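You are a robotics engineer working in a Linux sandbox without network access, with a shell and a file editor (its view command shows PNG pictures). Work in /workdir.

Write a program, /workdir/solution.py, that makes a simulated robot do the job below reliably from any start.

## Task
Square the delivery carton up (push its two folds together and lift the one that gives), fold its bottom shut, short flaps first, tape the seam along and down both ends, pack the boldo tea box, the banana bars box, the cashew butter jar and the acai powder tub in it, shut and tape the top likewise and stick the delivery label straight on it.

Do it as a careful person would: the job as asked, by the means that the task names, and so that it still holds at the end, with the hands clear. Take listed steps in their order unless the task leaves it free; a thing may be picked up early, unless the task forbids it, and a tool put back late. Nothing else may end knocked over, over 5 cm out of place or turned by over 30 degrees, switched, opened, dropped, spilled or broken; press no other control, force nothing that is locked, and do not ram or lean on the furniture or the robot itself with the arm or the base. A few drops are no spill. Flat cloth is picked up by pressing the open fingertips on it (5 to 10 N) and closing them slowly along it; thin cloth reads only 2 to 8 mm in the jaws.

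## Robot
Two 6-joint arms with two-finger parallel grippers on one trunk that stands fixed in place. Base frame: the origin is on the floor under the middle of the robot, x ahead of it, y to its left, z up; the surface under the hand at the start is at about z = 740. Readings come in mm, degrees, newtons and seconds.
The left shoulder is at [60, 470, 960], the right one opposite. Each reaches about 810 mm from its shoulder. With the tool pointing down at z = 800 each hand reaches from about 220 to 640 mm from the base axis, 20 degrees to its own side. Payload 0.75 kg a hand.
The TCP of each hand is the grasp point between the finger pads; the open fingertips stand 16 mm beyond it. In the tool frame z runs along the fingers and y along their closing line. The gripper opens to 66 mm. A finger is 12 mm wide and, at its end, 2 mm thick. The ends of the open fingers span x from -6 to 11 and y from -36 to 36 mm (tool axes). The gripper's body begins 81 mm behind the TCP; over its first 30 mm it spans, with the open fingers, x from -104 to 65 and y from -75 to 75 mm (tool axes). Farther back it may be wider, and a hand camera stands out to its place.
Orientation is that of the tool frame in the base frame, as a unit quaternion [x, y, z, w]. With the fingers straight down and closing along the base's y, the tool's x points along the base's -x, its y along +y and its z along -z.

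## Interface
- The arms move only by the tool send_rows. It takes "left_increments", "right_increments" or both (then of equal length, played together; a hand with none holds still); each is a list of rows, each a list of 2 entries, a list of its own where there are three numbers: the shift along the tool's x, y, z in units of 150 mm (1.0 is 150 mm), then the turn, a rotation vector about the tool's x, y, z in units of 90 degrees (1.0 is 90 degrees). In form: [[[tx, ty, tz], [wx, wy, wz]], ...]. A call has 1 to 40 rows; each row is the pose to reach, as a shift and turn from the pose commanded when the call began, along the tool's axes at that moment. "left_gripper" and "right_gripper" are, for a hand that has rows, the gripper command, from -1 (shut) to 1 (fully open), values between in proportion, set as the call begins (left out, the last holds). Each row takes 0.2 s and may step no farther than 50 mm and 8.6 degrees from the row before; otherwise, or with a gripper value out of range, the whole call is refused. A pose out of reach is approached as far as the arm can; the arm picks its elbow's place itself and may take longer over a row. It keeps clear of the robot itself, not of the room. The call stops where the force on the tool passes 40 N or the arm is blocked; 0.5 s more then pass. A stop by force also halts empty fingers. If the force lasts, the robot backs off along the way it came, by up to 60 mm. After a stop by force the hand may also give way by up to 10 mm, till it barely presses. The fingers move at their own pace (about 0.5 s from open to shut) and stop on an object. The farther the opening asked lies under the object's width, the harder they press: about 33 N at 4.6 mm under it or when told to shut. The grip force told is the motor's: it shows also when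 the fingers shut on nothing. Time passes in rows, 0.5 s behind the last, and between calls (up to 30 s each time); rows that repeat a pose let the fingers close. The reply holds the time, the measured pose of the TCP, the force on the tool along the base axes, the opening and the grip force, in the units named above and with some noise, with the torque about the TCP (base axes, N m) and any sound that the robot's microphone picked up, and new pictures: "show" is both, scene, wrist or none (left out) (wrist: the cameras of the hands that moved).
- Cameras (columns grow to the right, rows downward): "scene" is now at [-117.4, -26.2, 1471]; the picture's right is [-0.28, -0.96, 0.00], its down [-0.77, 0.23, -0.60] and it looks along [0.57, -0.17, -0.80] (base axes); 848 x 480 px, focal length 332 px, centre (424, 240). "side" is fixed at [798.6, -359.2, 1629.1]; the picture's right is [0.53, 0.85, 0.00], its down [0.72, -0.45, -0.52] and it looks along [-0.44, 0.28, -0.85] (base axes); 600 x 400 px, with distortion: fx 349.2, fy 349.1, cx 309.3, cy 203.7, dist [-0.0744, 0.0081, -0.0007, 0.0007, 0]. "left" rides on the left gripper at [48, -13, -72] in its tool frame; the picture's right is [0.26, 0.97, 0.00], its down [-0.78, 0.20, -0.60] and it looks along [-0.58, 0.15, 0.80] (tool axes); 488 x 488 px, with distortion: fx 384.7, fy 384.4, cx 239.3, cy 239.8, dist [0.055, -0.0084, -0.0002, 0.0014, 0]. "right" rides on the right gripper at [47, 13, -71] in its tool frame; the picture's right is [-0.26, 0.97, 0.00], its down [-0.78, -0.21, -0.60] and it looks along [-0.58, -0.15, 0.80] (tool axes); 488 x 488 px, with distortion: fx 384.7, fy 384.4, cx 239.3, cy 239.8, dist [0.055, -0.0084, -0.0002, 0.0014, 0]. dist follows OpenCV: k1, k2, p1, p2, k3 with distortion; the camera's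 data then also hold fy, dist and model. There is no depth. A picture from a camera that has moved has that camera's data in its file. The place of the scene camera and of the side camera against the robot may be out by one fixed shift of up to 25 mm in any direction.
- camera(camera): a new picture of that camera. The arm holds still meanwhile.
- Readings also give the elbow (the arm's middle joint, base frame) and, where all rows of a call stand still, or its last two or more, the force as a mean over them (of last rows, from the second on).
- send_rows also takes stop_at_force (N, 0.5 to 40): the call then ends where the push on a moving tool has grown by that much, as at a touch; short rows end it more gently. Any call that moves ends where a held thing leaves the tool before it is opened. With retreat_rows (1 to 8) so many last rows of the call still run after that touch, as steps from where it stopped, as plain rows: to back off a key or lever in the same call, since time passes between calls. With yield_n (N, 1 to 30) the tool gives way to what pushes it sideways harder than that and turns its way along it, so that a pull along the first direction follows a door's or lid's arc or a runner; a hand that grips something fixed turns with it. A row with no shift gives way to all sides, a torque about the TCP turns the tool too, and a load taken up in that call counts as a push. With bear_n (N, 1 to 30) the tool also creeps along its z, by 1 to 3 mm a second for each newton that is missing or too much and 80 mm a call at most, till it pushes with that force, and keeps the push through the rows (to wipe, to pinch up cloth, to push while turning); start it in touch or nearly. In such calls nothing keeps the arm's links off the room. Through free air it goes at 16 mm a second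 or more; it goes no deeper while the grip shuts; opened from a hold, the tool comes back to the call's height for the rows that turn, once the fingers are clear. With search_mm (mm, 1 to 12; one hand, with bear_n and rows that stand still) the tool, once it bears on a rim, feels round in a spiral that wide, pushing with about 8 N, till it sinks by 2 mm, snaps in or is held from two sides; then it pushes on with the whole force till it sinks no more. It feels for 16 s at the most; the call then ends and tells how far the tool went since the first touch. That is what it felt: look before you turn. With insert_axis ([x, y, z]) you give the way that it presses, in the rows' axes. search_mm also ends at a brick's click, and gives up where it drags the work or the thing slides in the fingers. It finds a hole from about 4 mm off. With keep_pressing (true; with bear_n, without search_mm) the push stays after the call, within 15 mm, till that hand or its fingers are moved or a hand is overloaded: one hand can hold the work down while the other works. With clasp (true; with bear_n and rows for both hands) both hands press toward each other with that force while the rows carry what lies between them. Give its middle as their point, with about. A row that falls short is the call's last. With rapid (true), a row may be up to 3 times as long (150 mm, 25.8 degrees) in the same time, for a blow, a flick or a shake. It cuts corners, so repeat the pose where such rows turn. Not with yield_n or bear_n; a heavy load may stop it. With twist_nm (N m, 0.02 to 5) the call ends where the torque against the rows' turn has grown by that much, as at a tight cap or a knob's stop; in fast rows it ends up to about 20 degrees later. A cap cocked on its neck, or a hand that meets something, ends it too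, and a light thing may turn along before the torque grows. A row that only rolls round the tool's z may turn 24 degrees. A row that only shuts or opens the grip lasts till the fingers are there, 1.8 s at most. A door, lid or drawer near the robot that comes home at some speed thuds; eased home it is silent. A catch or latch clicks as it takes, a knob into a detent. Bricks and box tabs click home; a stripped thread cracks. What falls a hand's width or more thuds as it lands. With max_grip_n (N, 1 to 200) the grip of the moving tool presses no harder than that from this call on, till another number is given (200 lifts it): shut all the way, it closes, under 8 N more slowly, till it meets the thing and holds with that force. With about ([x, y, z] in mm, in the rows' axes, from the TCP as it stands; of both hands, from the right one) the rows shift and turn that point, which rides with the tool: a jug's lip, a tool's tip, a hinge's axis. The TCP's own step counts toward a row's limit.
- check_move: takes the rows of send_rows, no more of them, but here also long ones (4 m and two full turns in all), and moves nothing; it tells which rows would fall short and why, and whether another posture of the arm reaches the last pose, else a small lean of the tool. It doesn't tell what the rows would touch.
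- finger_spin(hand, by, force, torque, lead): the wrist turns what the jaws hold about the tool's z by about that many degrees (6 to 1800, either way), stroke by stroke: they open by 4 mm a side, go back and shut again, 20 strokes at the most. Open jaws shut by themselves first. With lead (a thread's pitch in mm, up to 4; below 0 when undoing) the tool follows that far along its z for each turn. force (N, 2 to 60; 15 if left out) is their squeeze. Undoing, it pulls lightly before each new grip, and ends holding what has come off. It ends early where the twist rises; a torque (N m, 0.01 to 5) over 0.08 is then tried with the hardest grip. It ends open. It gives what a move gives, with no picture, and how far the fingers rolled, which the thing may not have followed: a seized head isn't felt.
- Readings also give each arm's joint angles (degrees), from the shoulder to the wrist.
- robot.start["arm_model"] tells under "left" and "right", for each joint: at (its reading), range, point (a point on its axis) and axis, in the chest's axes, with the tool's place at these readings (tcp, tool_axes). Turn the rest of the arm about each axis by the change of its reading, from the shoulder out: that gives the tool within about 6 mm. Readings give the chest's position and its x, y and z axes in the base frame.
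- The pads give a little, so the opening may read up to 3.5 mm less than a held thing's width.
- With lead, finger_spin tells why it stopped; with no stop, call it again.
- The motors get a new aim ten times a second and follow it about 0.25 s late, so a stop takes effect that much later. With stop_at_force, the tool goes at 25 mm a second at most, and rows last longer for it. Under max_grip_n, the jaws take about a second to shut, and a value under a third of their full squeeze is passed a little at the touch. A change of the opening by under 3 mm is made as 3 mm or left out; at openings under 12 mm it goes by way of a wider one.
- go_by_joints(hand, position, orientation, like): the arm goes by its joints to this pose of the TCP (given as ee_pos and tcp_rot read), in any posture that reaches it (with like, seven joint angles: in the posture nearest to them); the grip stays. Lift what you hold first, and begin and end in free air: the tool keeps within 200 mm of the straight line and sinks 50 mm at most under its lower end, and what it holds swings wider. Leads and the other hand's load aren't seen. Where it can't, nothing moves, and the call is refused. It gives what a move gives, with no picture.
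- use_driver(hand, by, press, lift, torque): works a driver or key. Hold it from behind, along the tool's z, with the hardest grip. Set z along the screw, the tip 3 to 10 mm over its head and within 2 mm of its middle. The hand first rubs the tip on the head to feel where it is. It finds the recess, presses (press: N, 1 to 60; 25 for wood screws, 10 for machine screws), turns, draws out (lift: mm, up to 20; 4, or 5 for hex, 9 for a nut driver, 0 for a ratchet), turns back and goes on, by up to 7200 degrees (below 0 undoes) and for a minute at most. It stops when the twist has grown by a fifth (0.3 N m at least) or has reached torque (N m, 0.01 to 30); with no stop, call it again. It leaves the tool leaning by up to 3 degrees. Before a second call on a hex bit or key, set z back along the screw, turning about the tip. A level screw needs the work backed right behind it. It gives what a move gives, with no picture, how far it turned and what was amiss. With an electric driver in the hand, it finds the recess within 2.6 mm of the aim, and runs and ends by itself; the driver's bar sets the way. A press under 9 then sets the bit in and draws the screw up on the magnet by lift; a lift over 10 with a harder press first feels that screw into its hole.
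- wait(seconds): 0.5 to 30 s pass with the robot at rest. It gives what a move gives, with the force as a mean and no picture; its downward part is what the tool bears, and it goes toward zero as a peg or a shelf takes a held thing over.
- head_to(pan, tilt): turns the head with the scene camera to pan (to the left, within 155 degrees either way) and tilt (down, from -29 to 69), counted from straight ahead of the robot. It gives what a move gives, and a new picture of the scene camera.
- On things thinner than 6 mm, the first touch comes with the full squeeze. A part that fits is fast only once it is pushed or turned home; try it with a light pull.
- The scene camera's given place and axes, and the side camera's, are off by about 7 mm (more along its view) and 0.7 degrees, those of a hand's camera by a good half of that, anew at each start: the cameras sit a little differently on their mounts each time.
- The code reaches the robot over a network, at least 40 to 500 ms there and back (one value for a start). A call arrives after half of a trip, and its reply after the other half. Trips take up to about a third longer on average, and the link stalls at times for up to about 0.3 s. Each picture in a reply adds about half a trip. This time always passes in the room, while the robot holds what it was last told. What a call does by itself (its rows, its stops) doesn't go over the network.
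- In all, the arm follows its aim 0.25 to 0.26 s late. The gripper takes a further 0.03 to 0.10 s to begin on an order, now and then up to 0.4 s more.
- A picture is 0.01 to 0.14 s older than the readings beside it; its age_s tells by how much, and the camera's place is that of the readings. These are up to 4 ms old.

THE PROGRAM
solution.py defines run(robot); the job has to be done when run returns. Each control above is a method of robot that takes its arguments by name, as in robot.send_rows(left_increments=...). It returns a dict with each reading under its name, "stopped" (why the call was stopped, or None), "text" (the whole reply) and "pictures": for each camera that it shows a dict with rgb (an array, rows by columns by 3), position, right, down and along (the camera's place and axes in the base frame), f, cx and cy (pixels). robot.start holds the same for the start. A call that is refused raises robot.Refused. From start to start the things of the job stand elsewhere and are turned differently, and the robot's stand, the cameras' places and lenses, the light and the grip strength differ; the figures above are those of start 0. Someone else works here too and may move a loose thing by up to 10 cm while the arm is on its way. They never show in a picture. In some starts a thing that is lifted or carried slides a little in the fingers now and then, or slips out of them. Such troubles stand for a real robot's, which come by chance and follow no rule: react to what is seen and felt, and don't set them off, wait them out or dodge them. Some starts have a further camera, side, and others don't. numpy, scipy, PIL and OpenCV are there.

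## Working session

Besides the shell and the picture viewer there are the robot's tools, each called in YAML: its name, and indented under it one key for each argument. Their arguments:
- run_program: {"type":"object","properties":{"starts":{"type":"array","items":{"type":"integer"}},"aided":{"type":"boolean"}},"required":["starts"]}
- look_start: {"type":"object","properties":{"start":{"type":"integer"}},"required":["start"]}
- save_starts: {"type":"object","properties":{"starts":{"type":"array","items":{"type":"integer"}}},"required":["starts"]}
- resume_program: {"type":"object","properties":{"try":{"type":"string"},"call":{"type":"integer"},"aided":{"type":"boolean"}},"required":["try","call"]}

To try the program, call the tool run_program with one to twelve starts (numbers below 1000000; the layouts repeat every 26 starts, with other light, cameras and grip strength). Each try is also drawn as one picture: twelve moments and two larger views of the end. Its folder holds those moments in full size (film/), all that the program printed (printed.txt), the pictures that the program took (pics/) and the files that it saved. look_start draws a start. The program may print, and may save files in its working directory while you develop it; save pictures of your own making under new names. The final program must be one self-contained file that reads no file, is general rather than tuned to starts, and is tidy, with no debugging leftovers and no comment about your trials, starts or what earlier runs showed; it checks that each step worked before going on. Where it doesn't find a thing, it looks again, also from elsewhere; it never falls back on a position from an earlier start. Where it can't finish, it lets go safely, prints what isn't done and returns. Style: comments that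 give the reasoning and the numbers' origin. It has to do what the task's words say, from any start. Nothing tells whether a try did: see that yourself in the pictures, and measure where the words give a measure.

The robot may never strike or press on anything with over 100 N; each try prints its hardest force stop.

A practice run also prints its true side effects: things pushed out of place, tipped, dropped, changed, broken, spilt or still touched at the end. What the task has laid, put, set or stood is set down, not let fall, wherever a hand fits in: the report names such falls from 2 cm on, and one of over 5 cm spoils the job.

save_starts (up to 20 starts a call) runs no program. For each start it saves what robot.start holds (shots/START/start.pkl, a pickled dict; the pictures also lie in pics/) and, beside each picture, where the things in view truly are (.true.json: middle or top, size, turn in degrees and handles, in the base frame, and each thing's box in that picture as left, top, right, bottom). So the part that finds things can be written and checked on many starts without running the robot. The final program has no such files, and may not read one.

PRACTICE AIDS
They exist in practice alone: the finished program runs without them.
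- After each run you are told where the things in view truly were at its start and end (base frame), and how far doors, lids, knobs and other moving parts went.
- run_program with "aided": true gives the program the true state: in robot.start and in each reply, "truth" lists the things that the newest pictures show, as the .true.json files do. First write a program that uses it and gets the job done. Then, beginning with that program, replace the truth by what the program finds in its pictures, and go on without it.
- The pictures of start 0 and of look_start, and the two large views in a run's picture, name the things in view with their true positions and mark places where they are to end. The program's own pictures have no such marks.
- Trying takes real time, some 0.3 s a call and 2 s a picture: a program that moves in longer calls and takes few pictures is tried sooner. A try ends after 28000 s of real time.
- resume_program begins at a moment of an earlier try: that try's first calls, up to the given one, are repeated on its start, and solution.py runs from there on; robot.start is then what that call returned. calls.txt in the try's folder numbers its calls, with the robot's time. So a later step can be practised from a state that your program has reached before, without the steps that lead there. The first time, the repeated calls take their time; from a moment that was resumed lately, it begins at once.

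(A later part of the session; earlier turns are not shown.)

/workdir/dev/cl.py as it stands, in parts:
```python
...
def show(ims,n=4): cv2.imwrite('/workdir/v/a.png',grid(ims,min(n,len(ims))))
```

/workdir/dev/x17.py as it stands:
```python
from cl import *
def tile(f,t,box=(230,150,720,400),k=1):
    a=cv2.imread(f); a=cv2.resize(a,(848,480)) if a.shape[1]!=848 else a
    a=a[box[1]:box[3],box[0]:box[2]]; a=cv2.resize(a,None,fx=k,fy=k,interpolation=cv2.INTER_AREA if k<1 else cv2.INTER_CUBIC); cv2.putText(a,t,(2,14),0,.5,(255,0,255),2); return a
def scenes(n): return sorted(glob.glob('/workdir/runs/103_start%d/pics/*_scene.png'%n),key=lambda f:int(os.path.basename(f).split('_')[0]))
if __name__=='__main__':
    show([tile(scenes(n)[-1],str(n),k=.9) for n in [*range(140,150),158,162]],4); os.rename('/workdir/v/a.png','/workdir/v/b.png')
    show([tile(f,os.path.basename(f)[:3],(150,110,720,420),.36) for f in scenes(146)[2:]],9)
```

View /workdir/v/b.png

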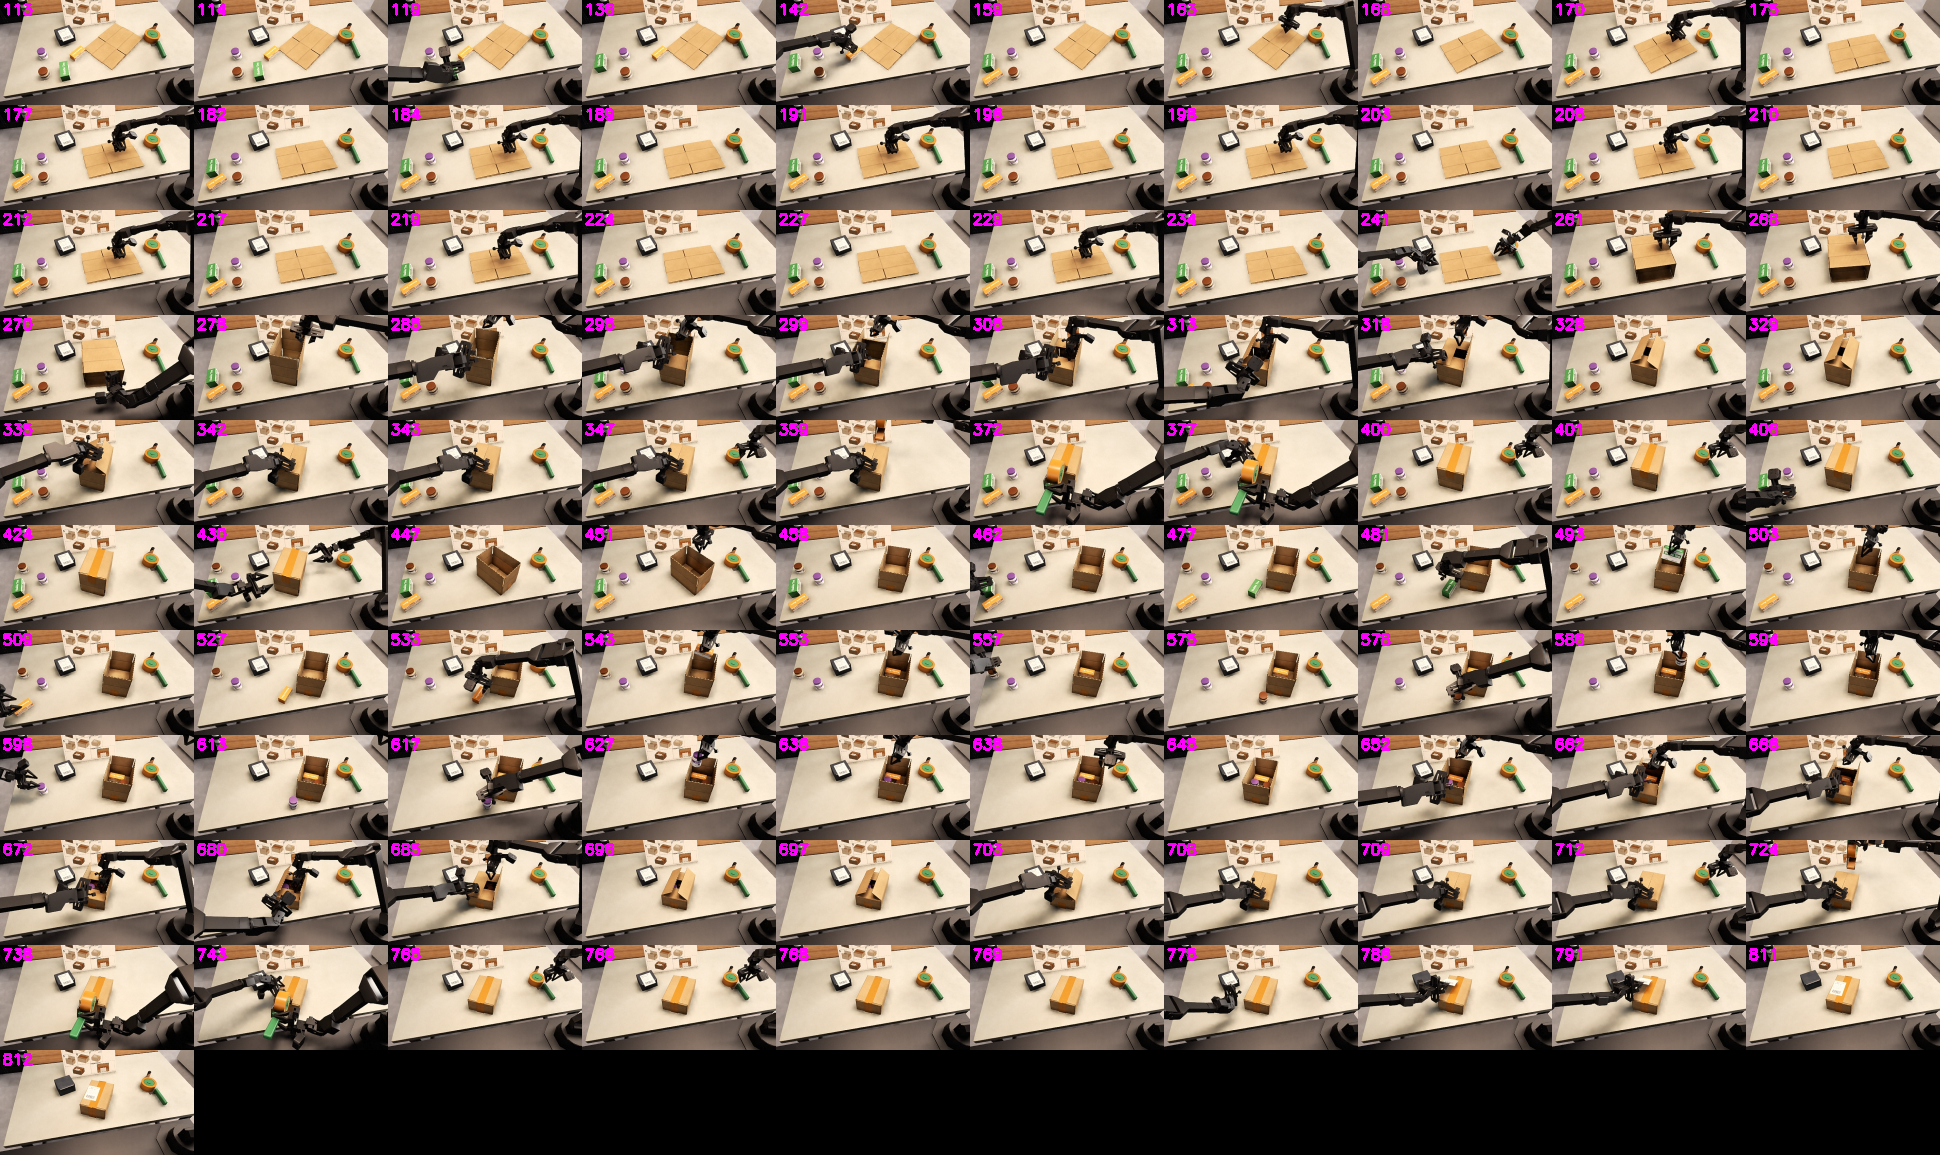

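View /workdir/v/a.png

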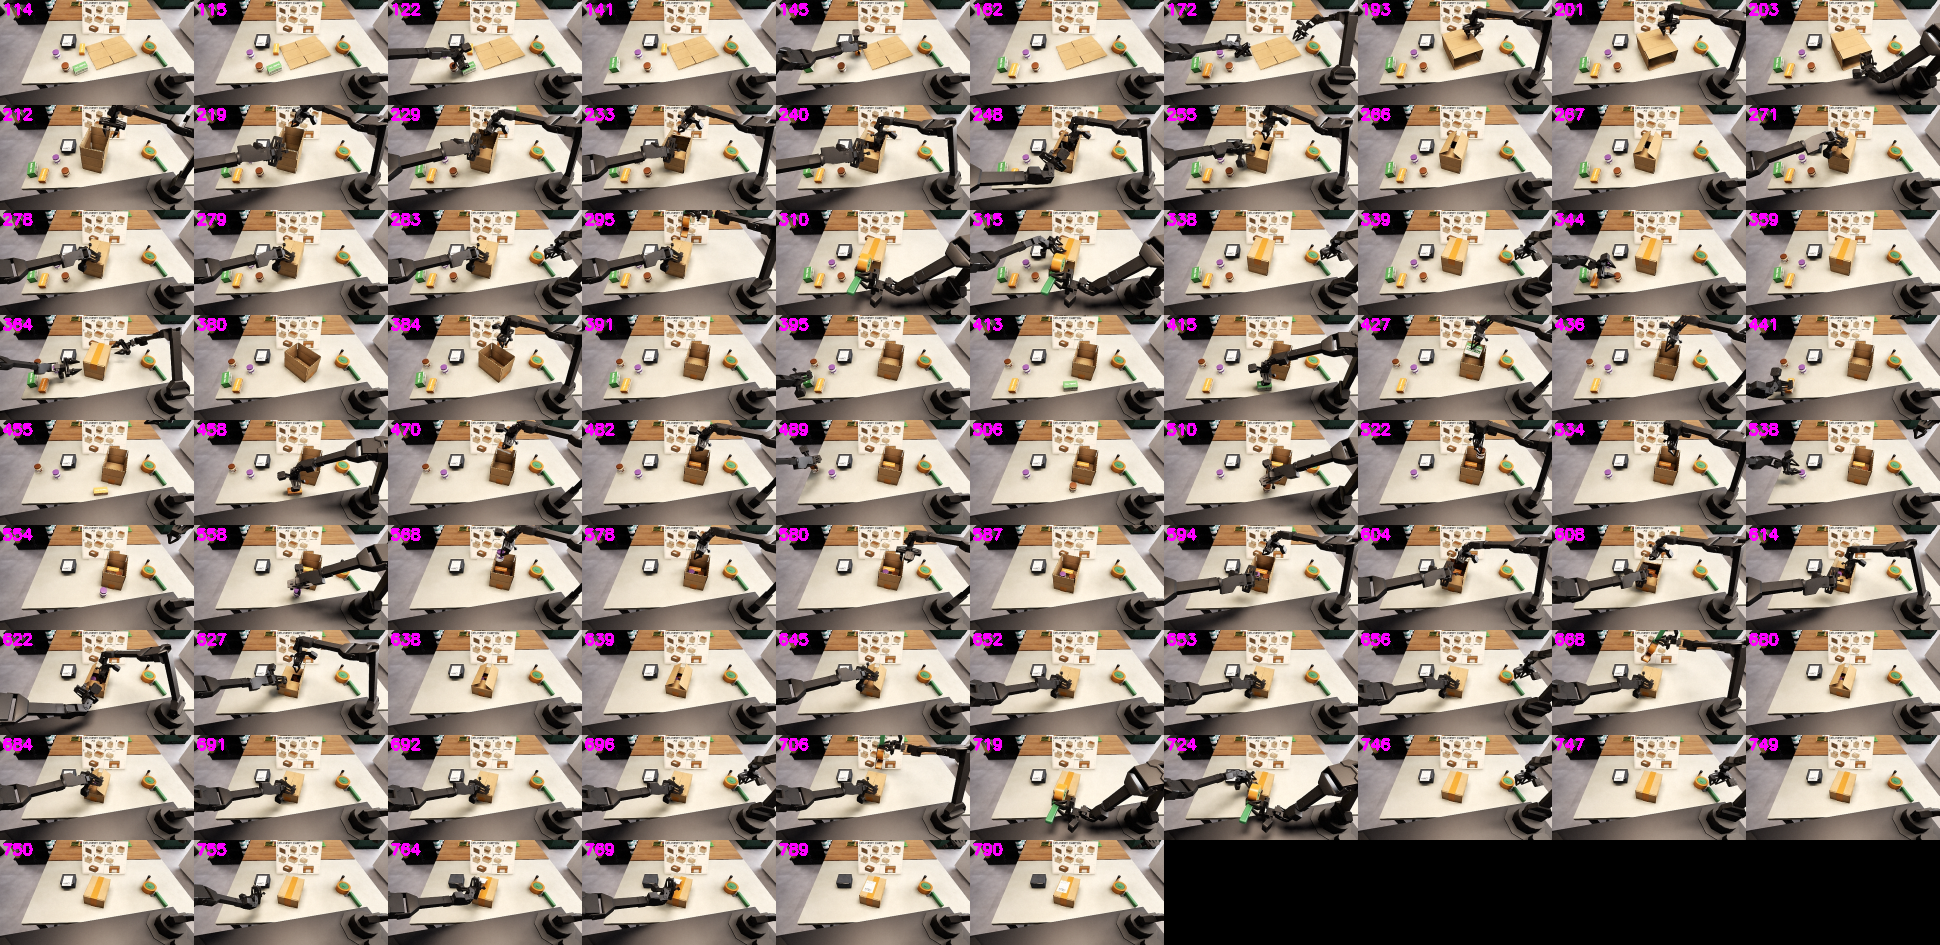

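```bash
cd /workdir/dev && python3 - <<'EOF'
from x17 import *
def part(n,a,b): return [tile(f,'%d %s'%(n,os.path.basename(f)[:3]),(110,110,680,420),.5) for f in scenes(n) if a<=int(os.path.basename(f).split('_')[0])<=b]
show(part(141,345,400)[:6]+part(158,300,350)[:6]+part(144,150,225)[:6]+part(140,112,175)[:6],6)
EOF
cd /workdir; cmp solution.py runs/103_start140/solution.py && cmp solution.py final_103.py && echo same; grep -n -E "^(import|from) " solution.py; grep -n "print(" solution.py; sed -n 1,24p solution.py; tail -62 solution.py
```

```text
same
9:import itertools
10:import re
11:from collections import namedtuple
12:from functools import cached_property
14:import cv2
15:import numpy as np
16:from scipy.sparse.csgraph import dijkstra
17:from scipy.spatial.distance import cdist
18:from scipy.spatial.transform import Rotation
2643:        print(f"Gave up, as {job.troubles[-1]}. Not done: " + "; ".join(name for name, _ in stages) + ".")
"""Erect a carton, tape its bottom, pack four goods, tape its top and label it.

The arms are soft and their readings are some degrees off, so the robot first calibrates its joints
and cameras against each other. Things are then found by fitting their shapes to edges in the
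pictures. Each piece of work is a set of possible ways in the frame of the thing worked on; the one
with most room is taken, after a last look. When a step's check fails, the hands draw back,
everything is sought afresh, and the step goes on from where it had got to.
"""
import itertools
import re
from collections import namedtuple
from functools import cached_property

import cv2
import numpy as np
from scipy.sparse.csgraph import dijkstra
from scipy.spatial.distance import cdist
from scipy.spatial.transform import Rotation

# Millimetres and degrees throughout; a pose is (position, matrix of axes).
X, Y, Z = np.eye(3)
TABLE = 740.0  # about the height of its top, as given
HANDS = ("left", "right")

            if paint(self.look("scene")[0], placed(self.load("left"), self.pose("left")))[0] < 0.25:
                del self.held["left"]
                raise Trouble("the label has not come along")
            self.do("lay", lay)
            del self.held["left"]
            self.labelled = True
        press = self.choose("right", label_press_ways(), carton, 46, (carton, "left"))
        self.travel(press)
        self.do("press", press)
        if lay:
            self.grip(left=14)
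            self.do("peel away", lay)
            self.park("left")
        self.do(" ".join(list(press.legs)[2:]), press)
        self.park(*HANDS)
        self.follow(carton, 40)
        label.state = np.r_[compose(carton.pose, (LABEL_PLACE + BOARD * Z, np.eye(3)))[0], carton.state[3]]
        self.follow(label, 30)
        if abs(label.state[3] - carton.state[3]) > 8:
            raise Trouble("the label is not straight")

    def recover(self):
        """Get the hands free and clear, and see afresh where everything is."""
        self.withdraw()
        for hand, (thing, _) in list(self.held.items()):
            if thing is self.gun:
                self.put_gun_back()
            elif thing in self.berths:
                self.put_back(hand, "table")
        if self.gun_place is not None:  # else the survey is still to be made
            self.carton.state[4:4 + len(self.sprung)] = self.sprung
            possible(self.find, *self.things)  # what is not found now fails the step that needs it

    def give_up(self):
        self.recover()
        if "left" in self.held:
            self.hanging_label.state = self.label.state
            self.put_back("left", self.feeder)
        self.park(*HANDS)

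    def stages(self):
        packing = [(f"pack the {good.name}", lambda good=good: self.pack(good)) for good in self.berths]
        return [("find the things", self.survey), ("square the carton up", self.square),
                ("stand it bottom up", self.stand_up), ("shut the bottom", self.shut), ("tape the bottom", self.tape),
                ("turn the carton over", self.turn_over), *packing,
                ("shut the top", self.shut), ("tape the top", self.tape), ("stick the label on", self.stick_label)]


def run(robot):
    job = Job(robot)
    stages = job.stages()
    while stages and len(job.troubles) < GOES:
        try:
            if job.troubles:
                job.recover()
            stages[0][1]()
            stages, job.troubles = stages[1:], []
        except (Trouble, ValueError) as why:  # the latter where a picture shows too little for a fit
            job.troubles.append(why)
    if stages:
        possible(job.give_up)
        print(f"Gave up, as {job.troubles[-1]}. Not done: " + "; ".join(name for name, _ in stages) + ".")
```

View /workdir/v/a.png

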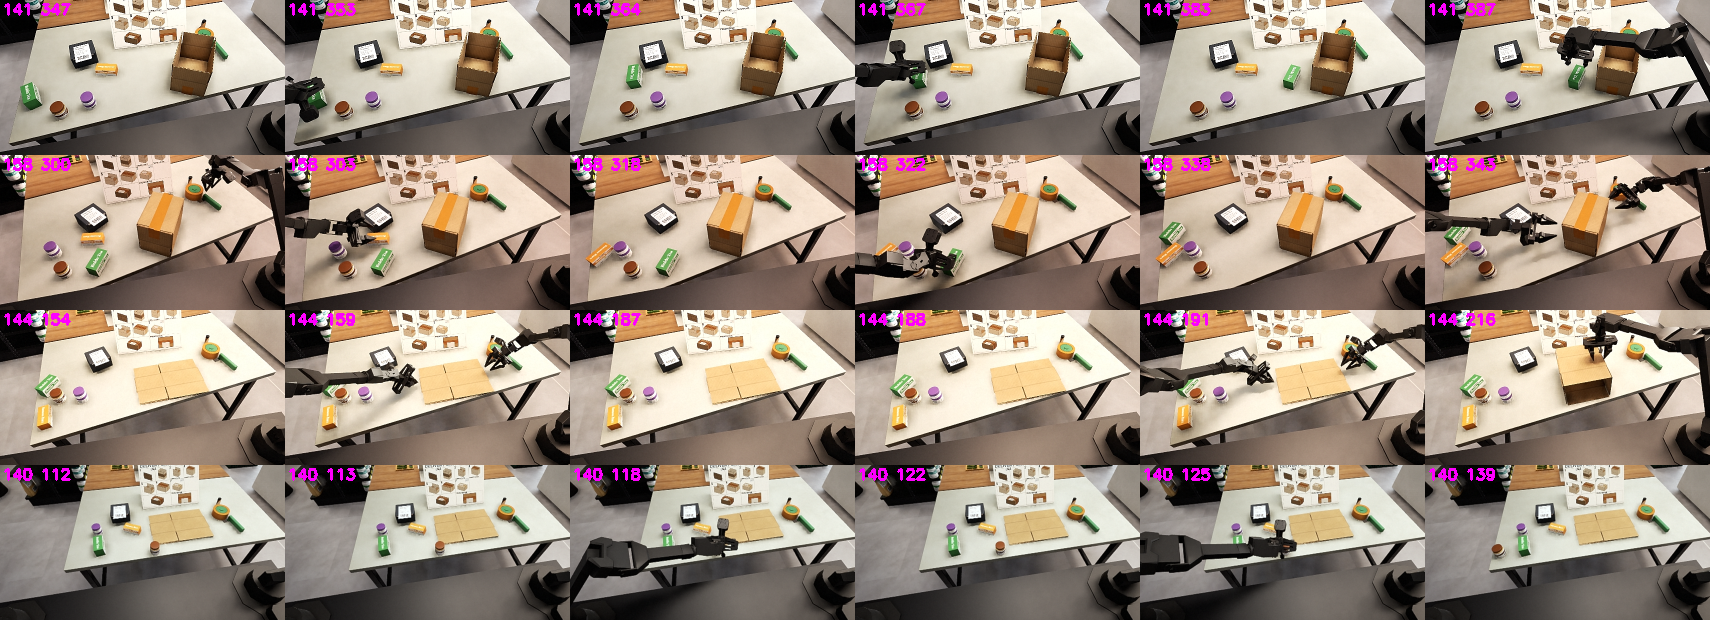

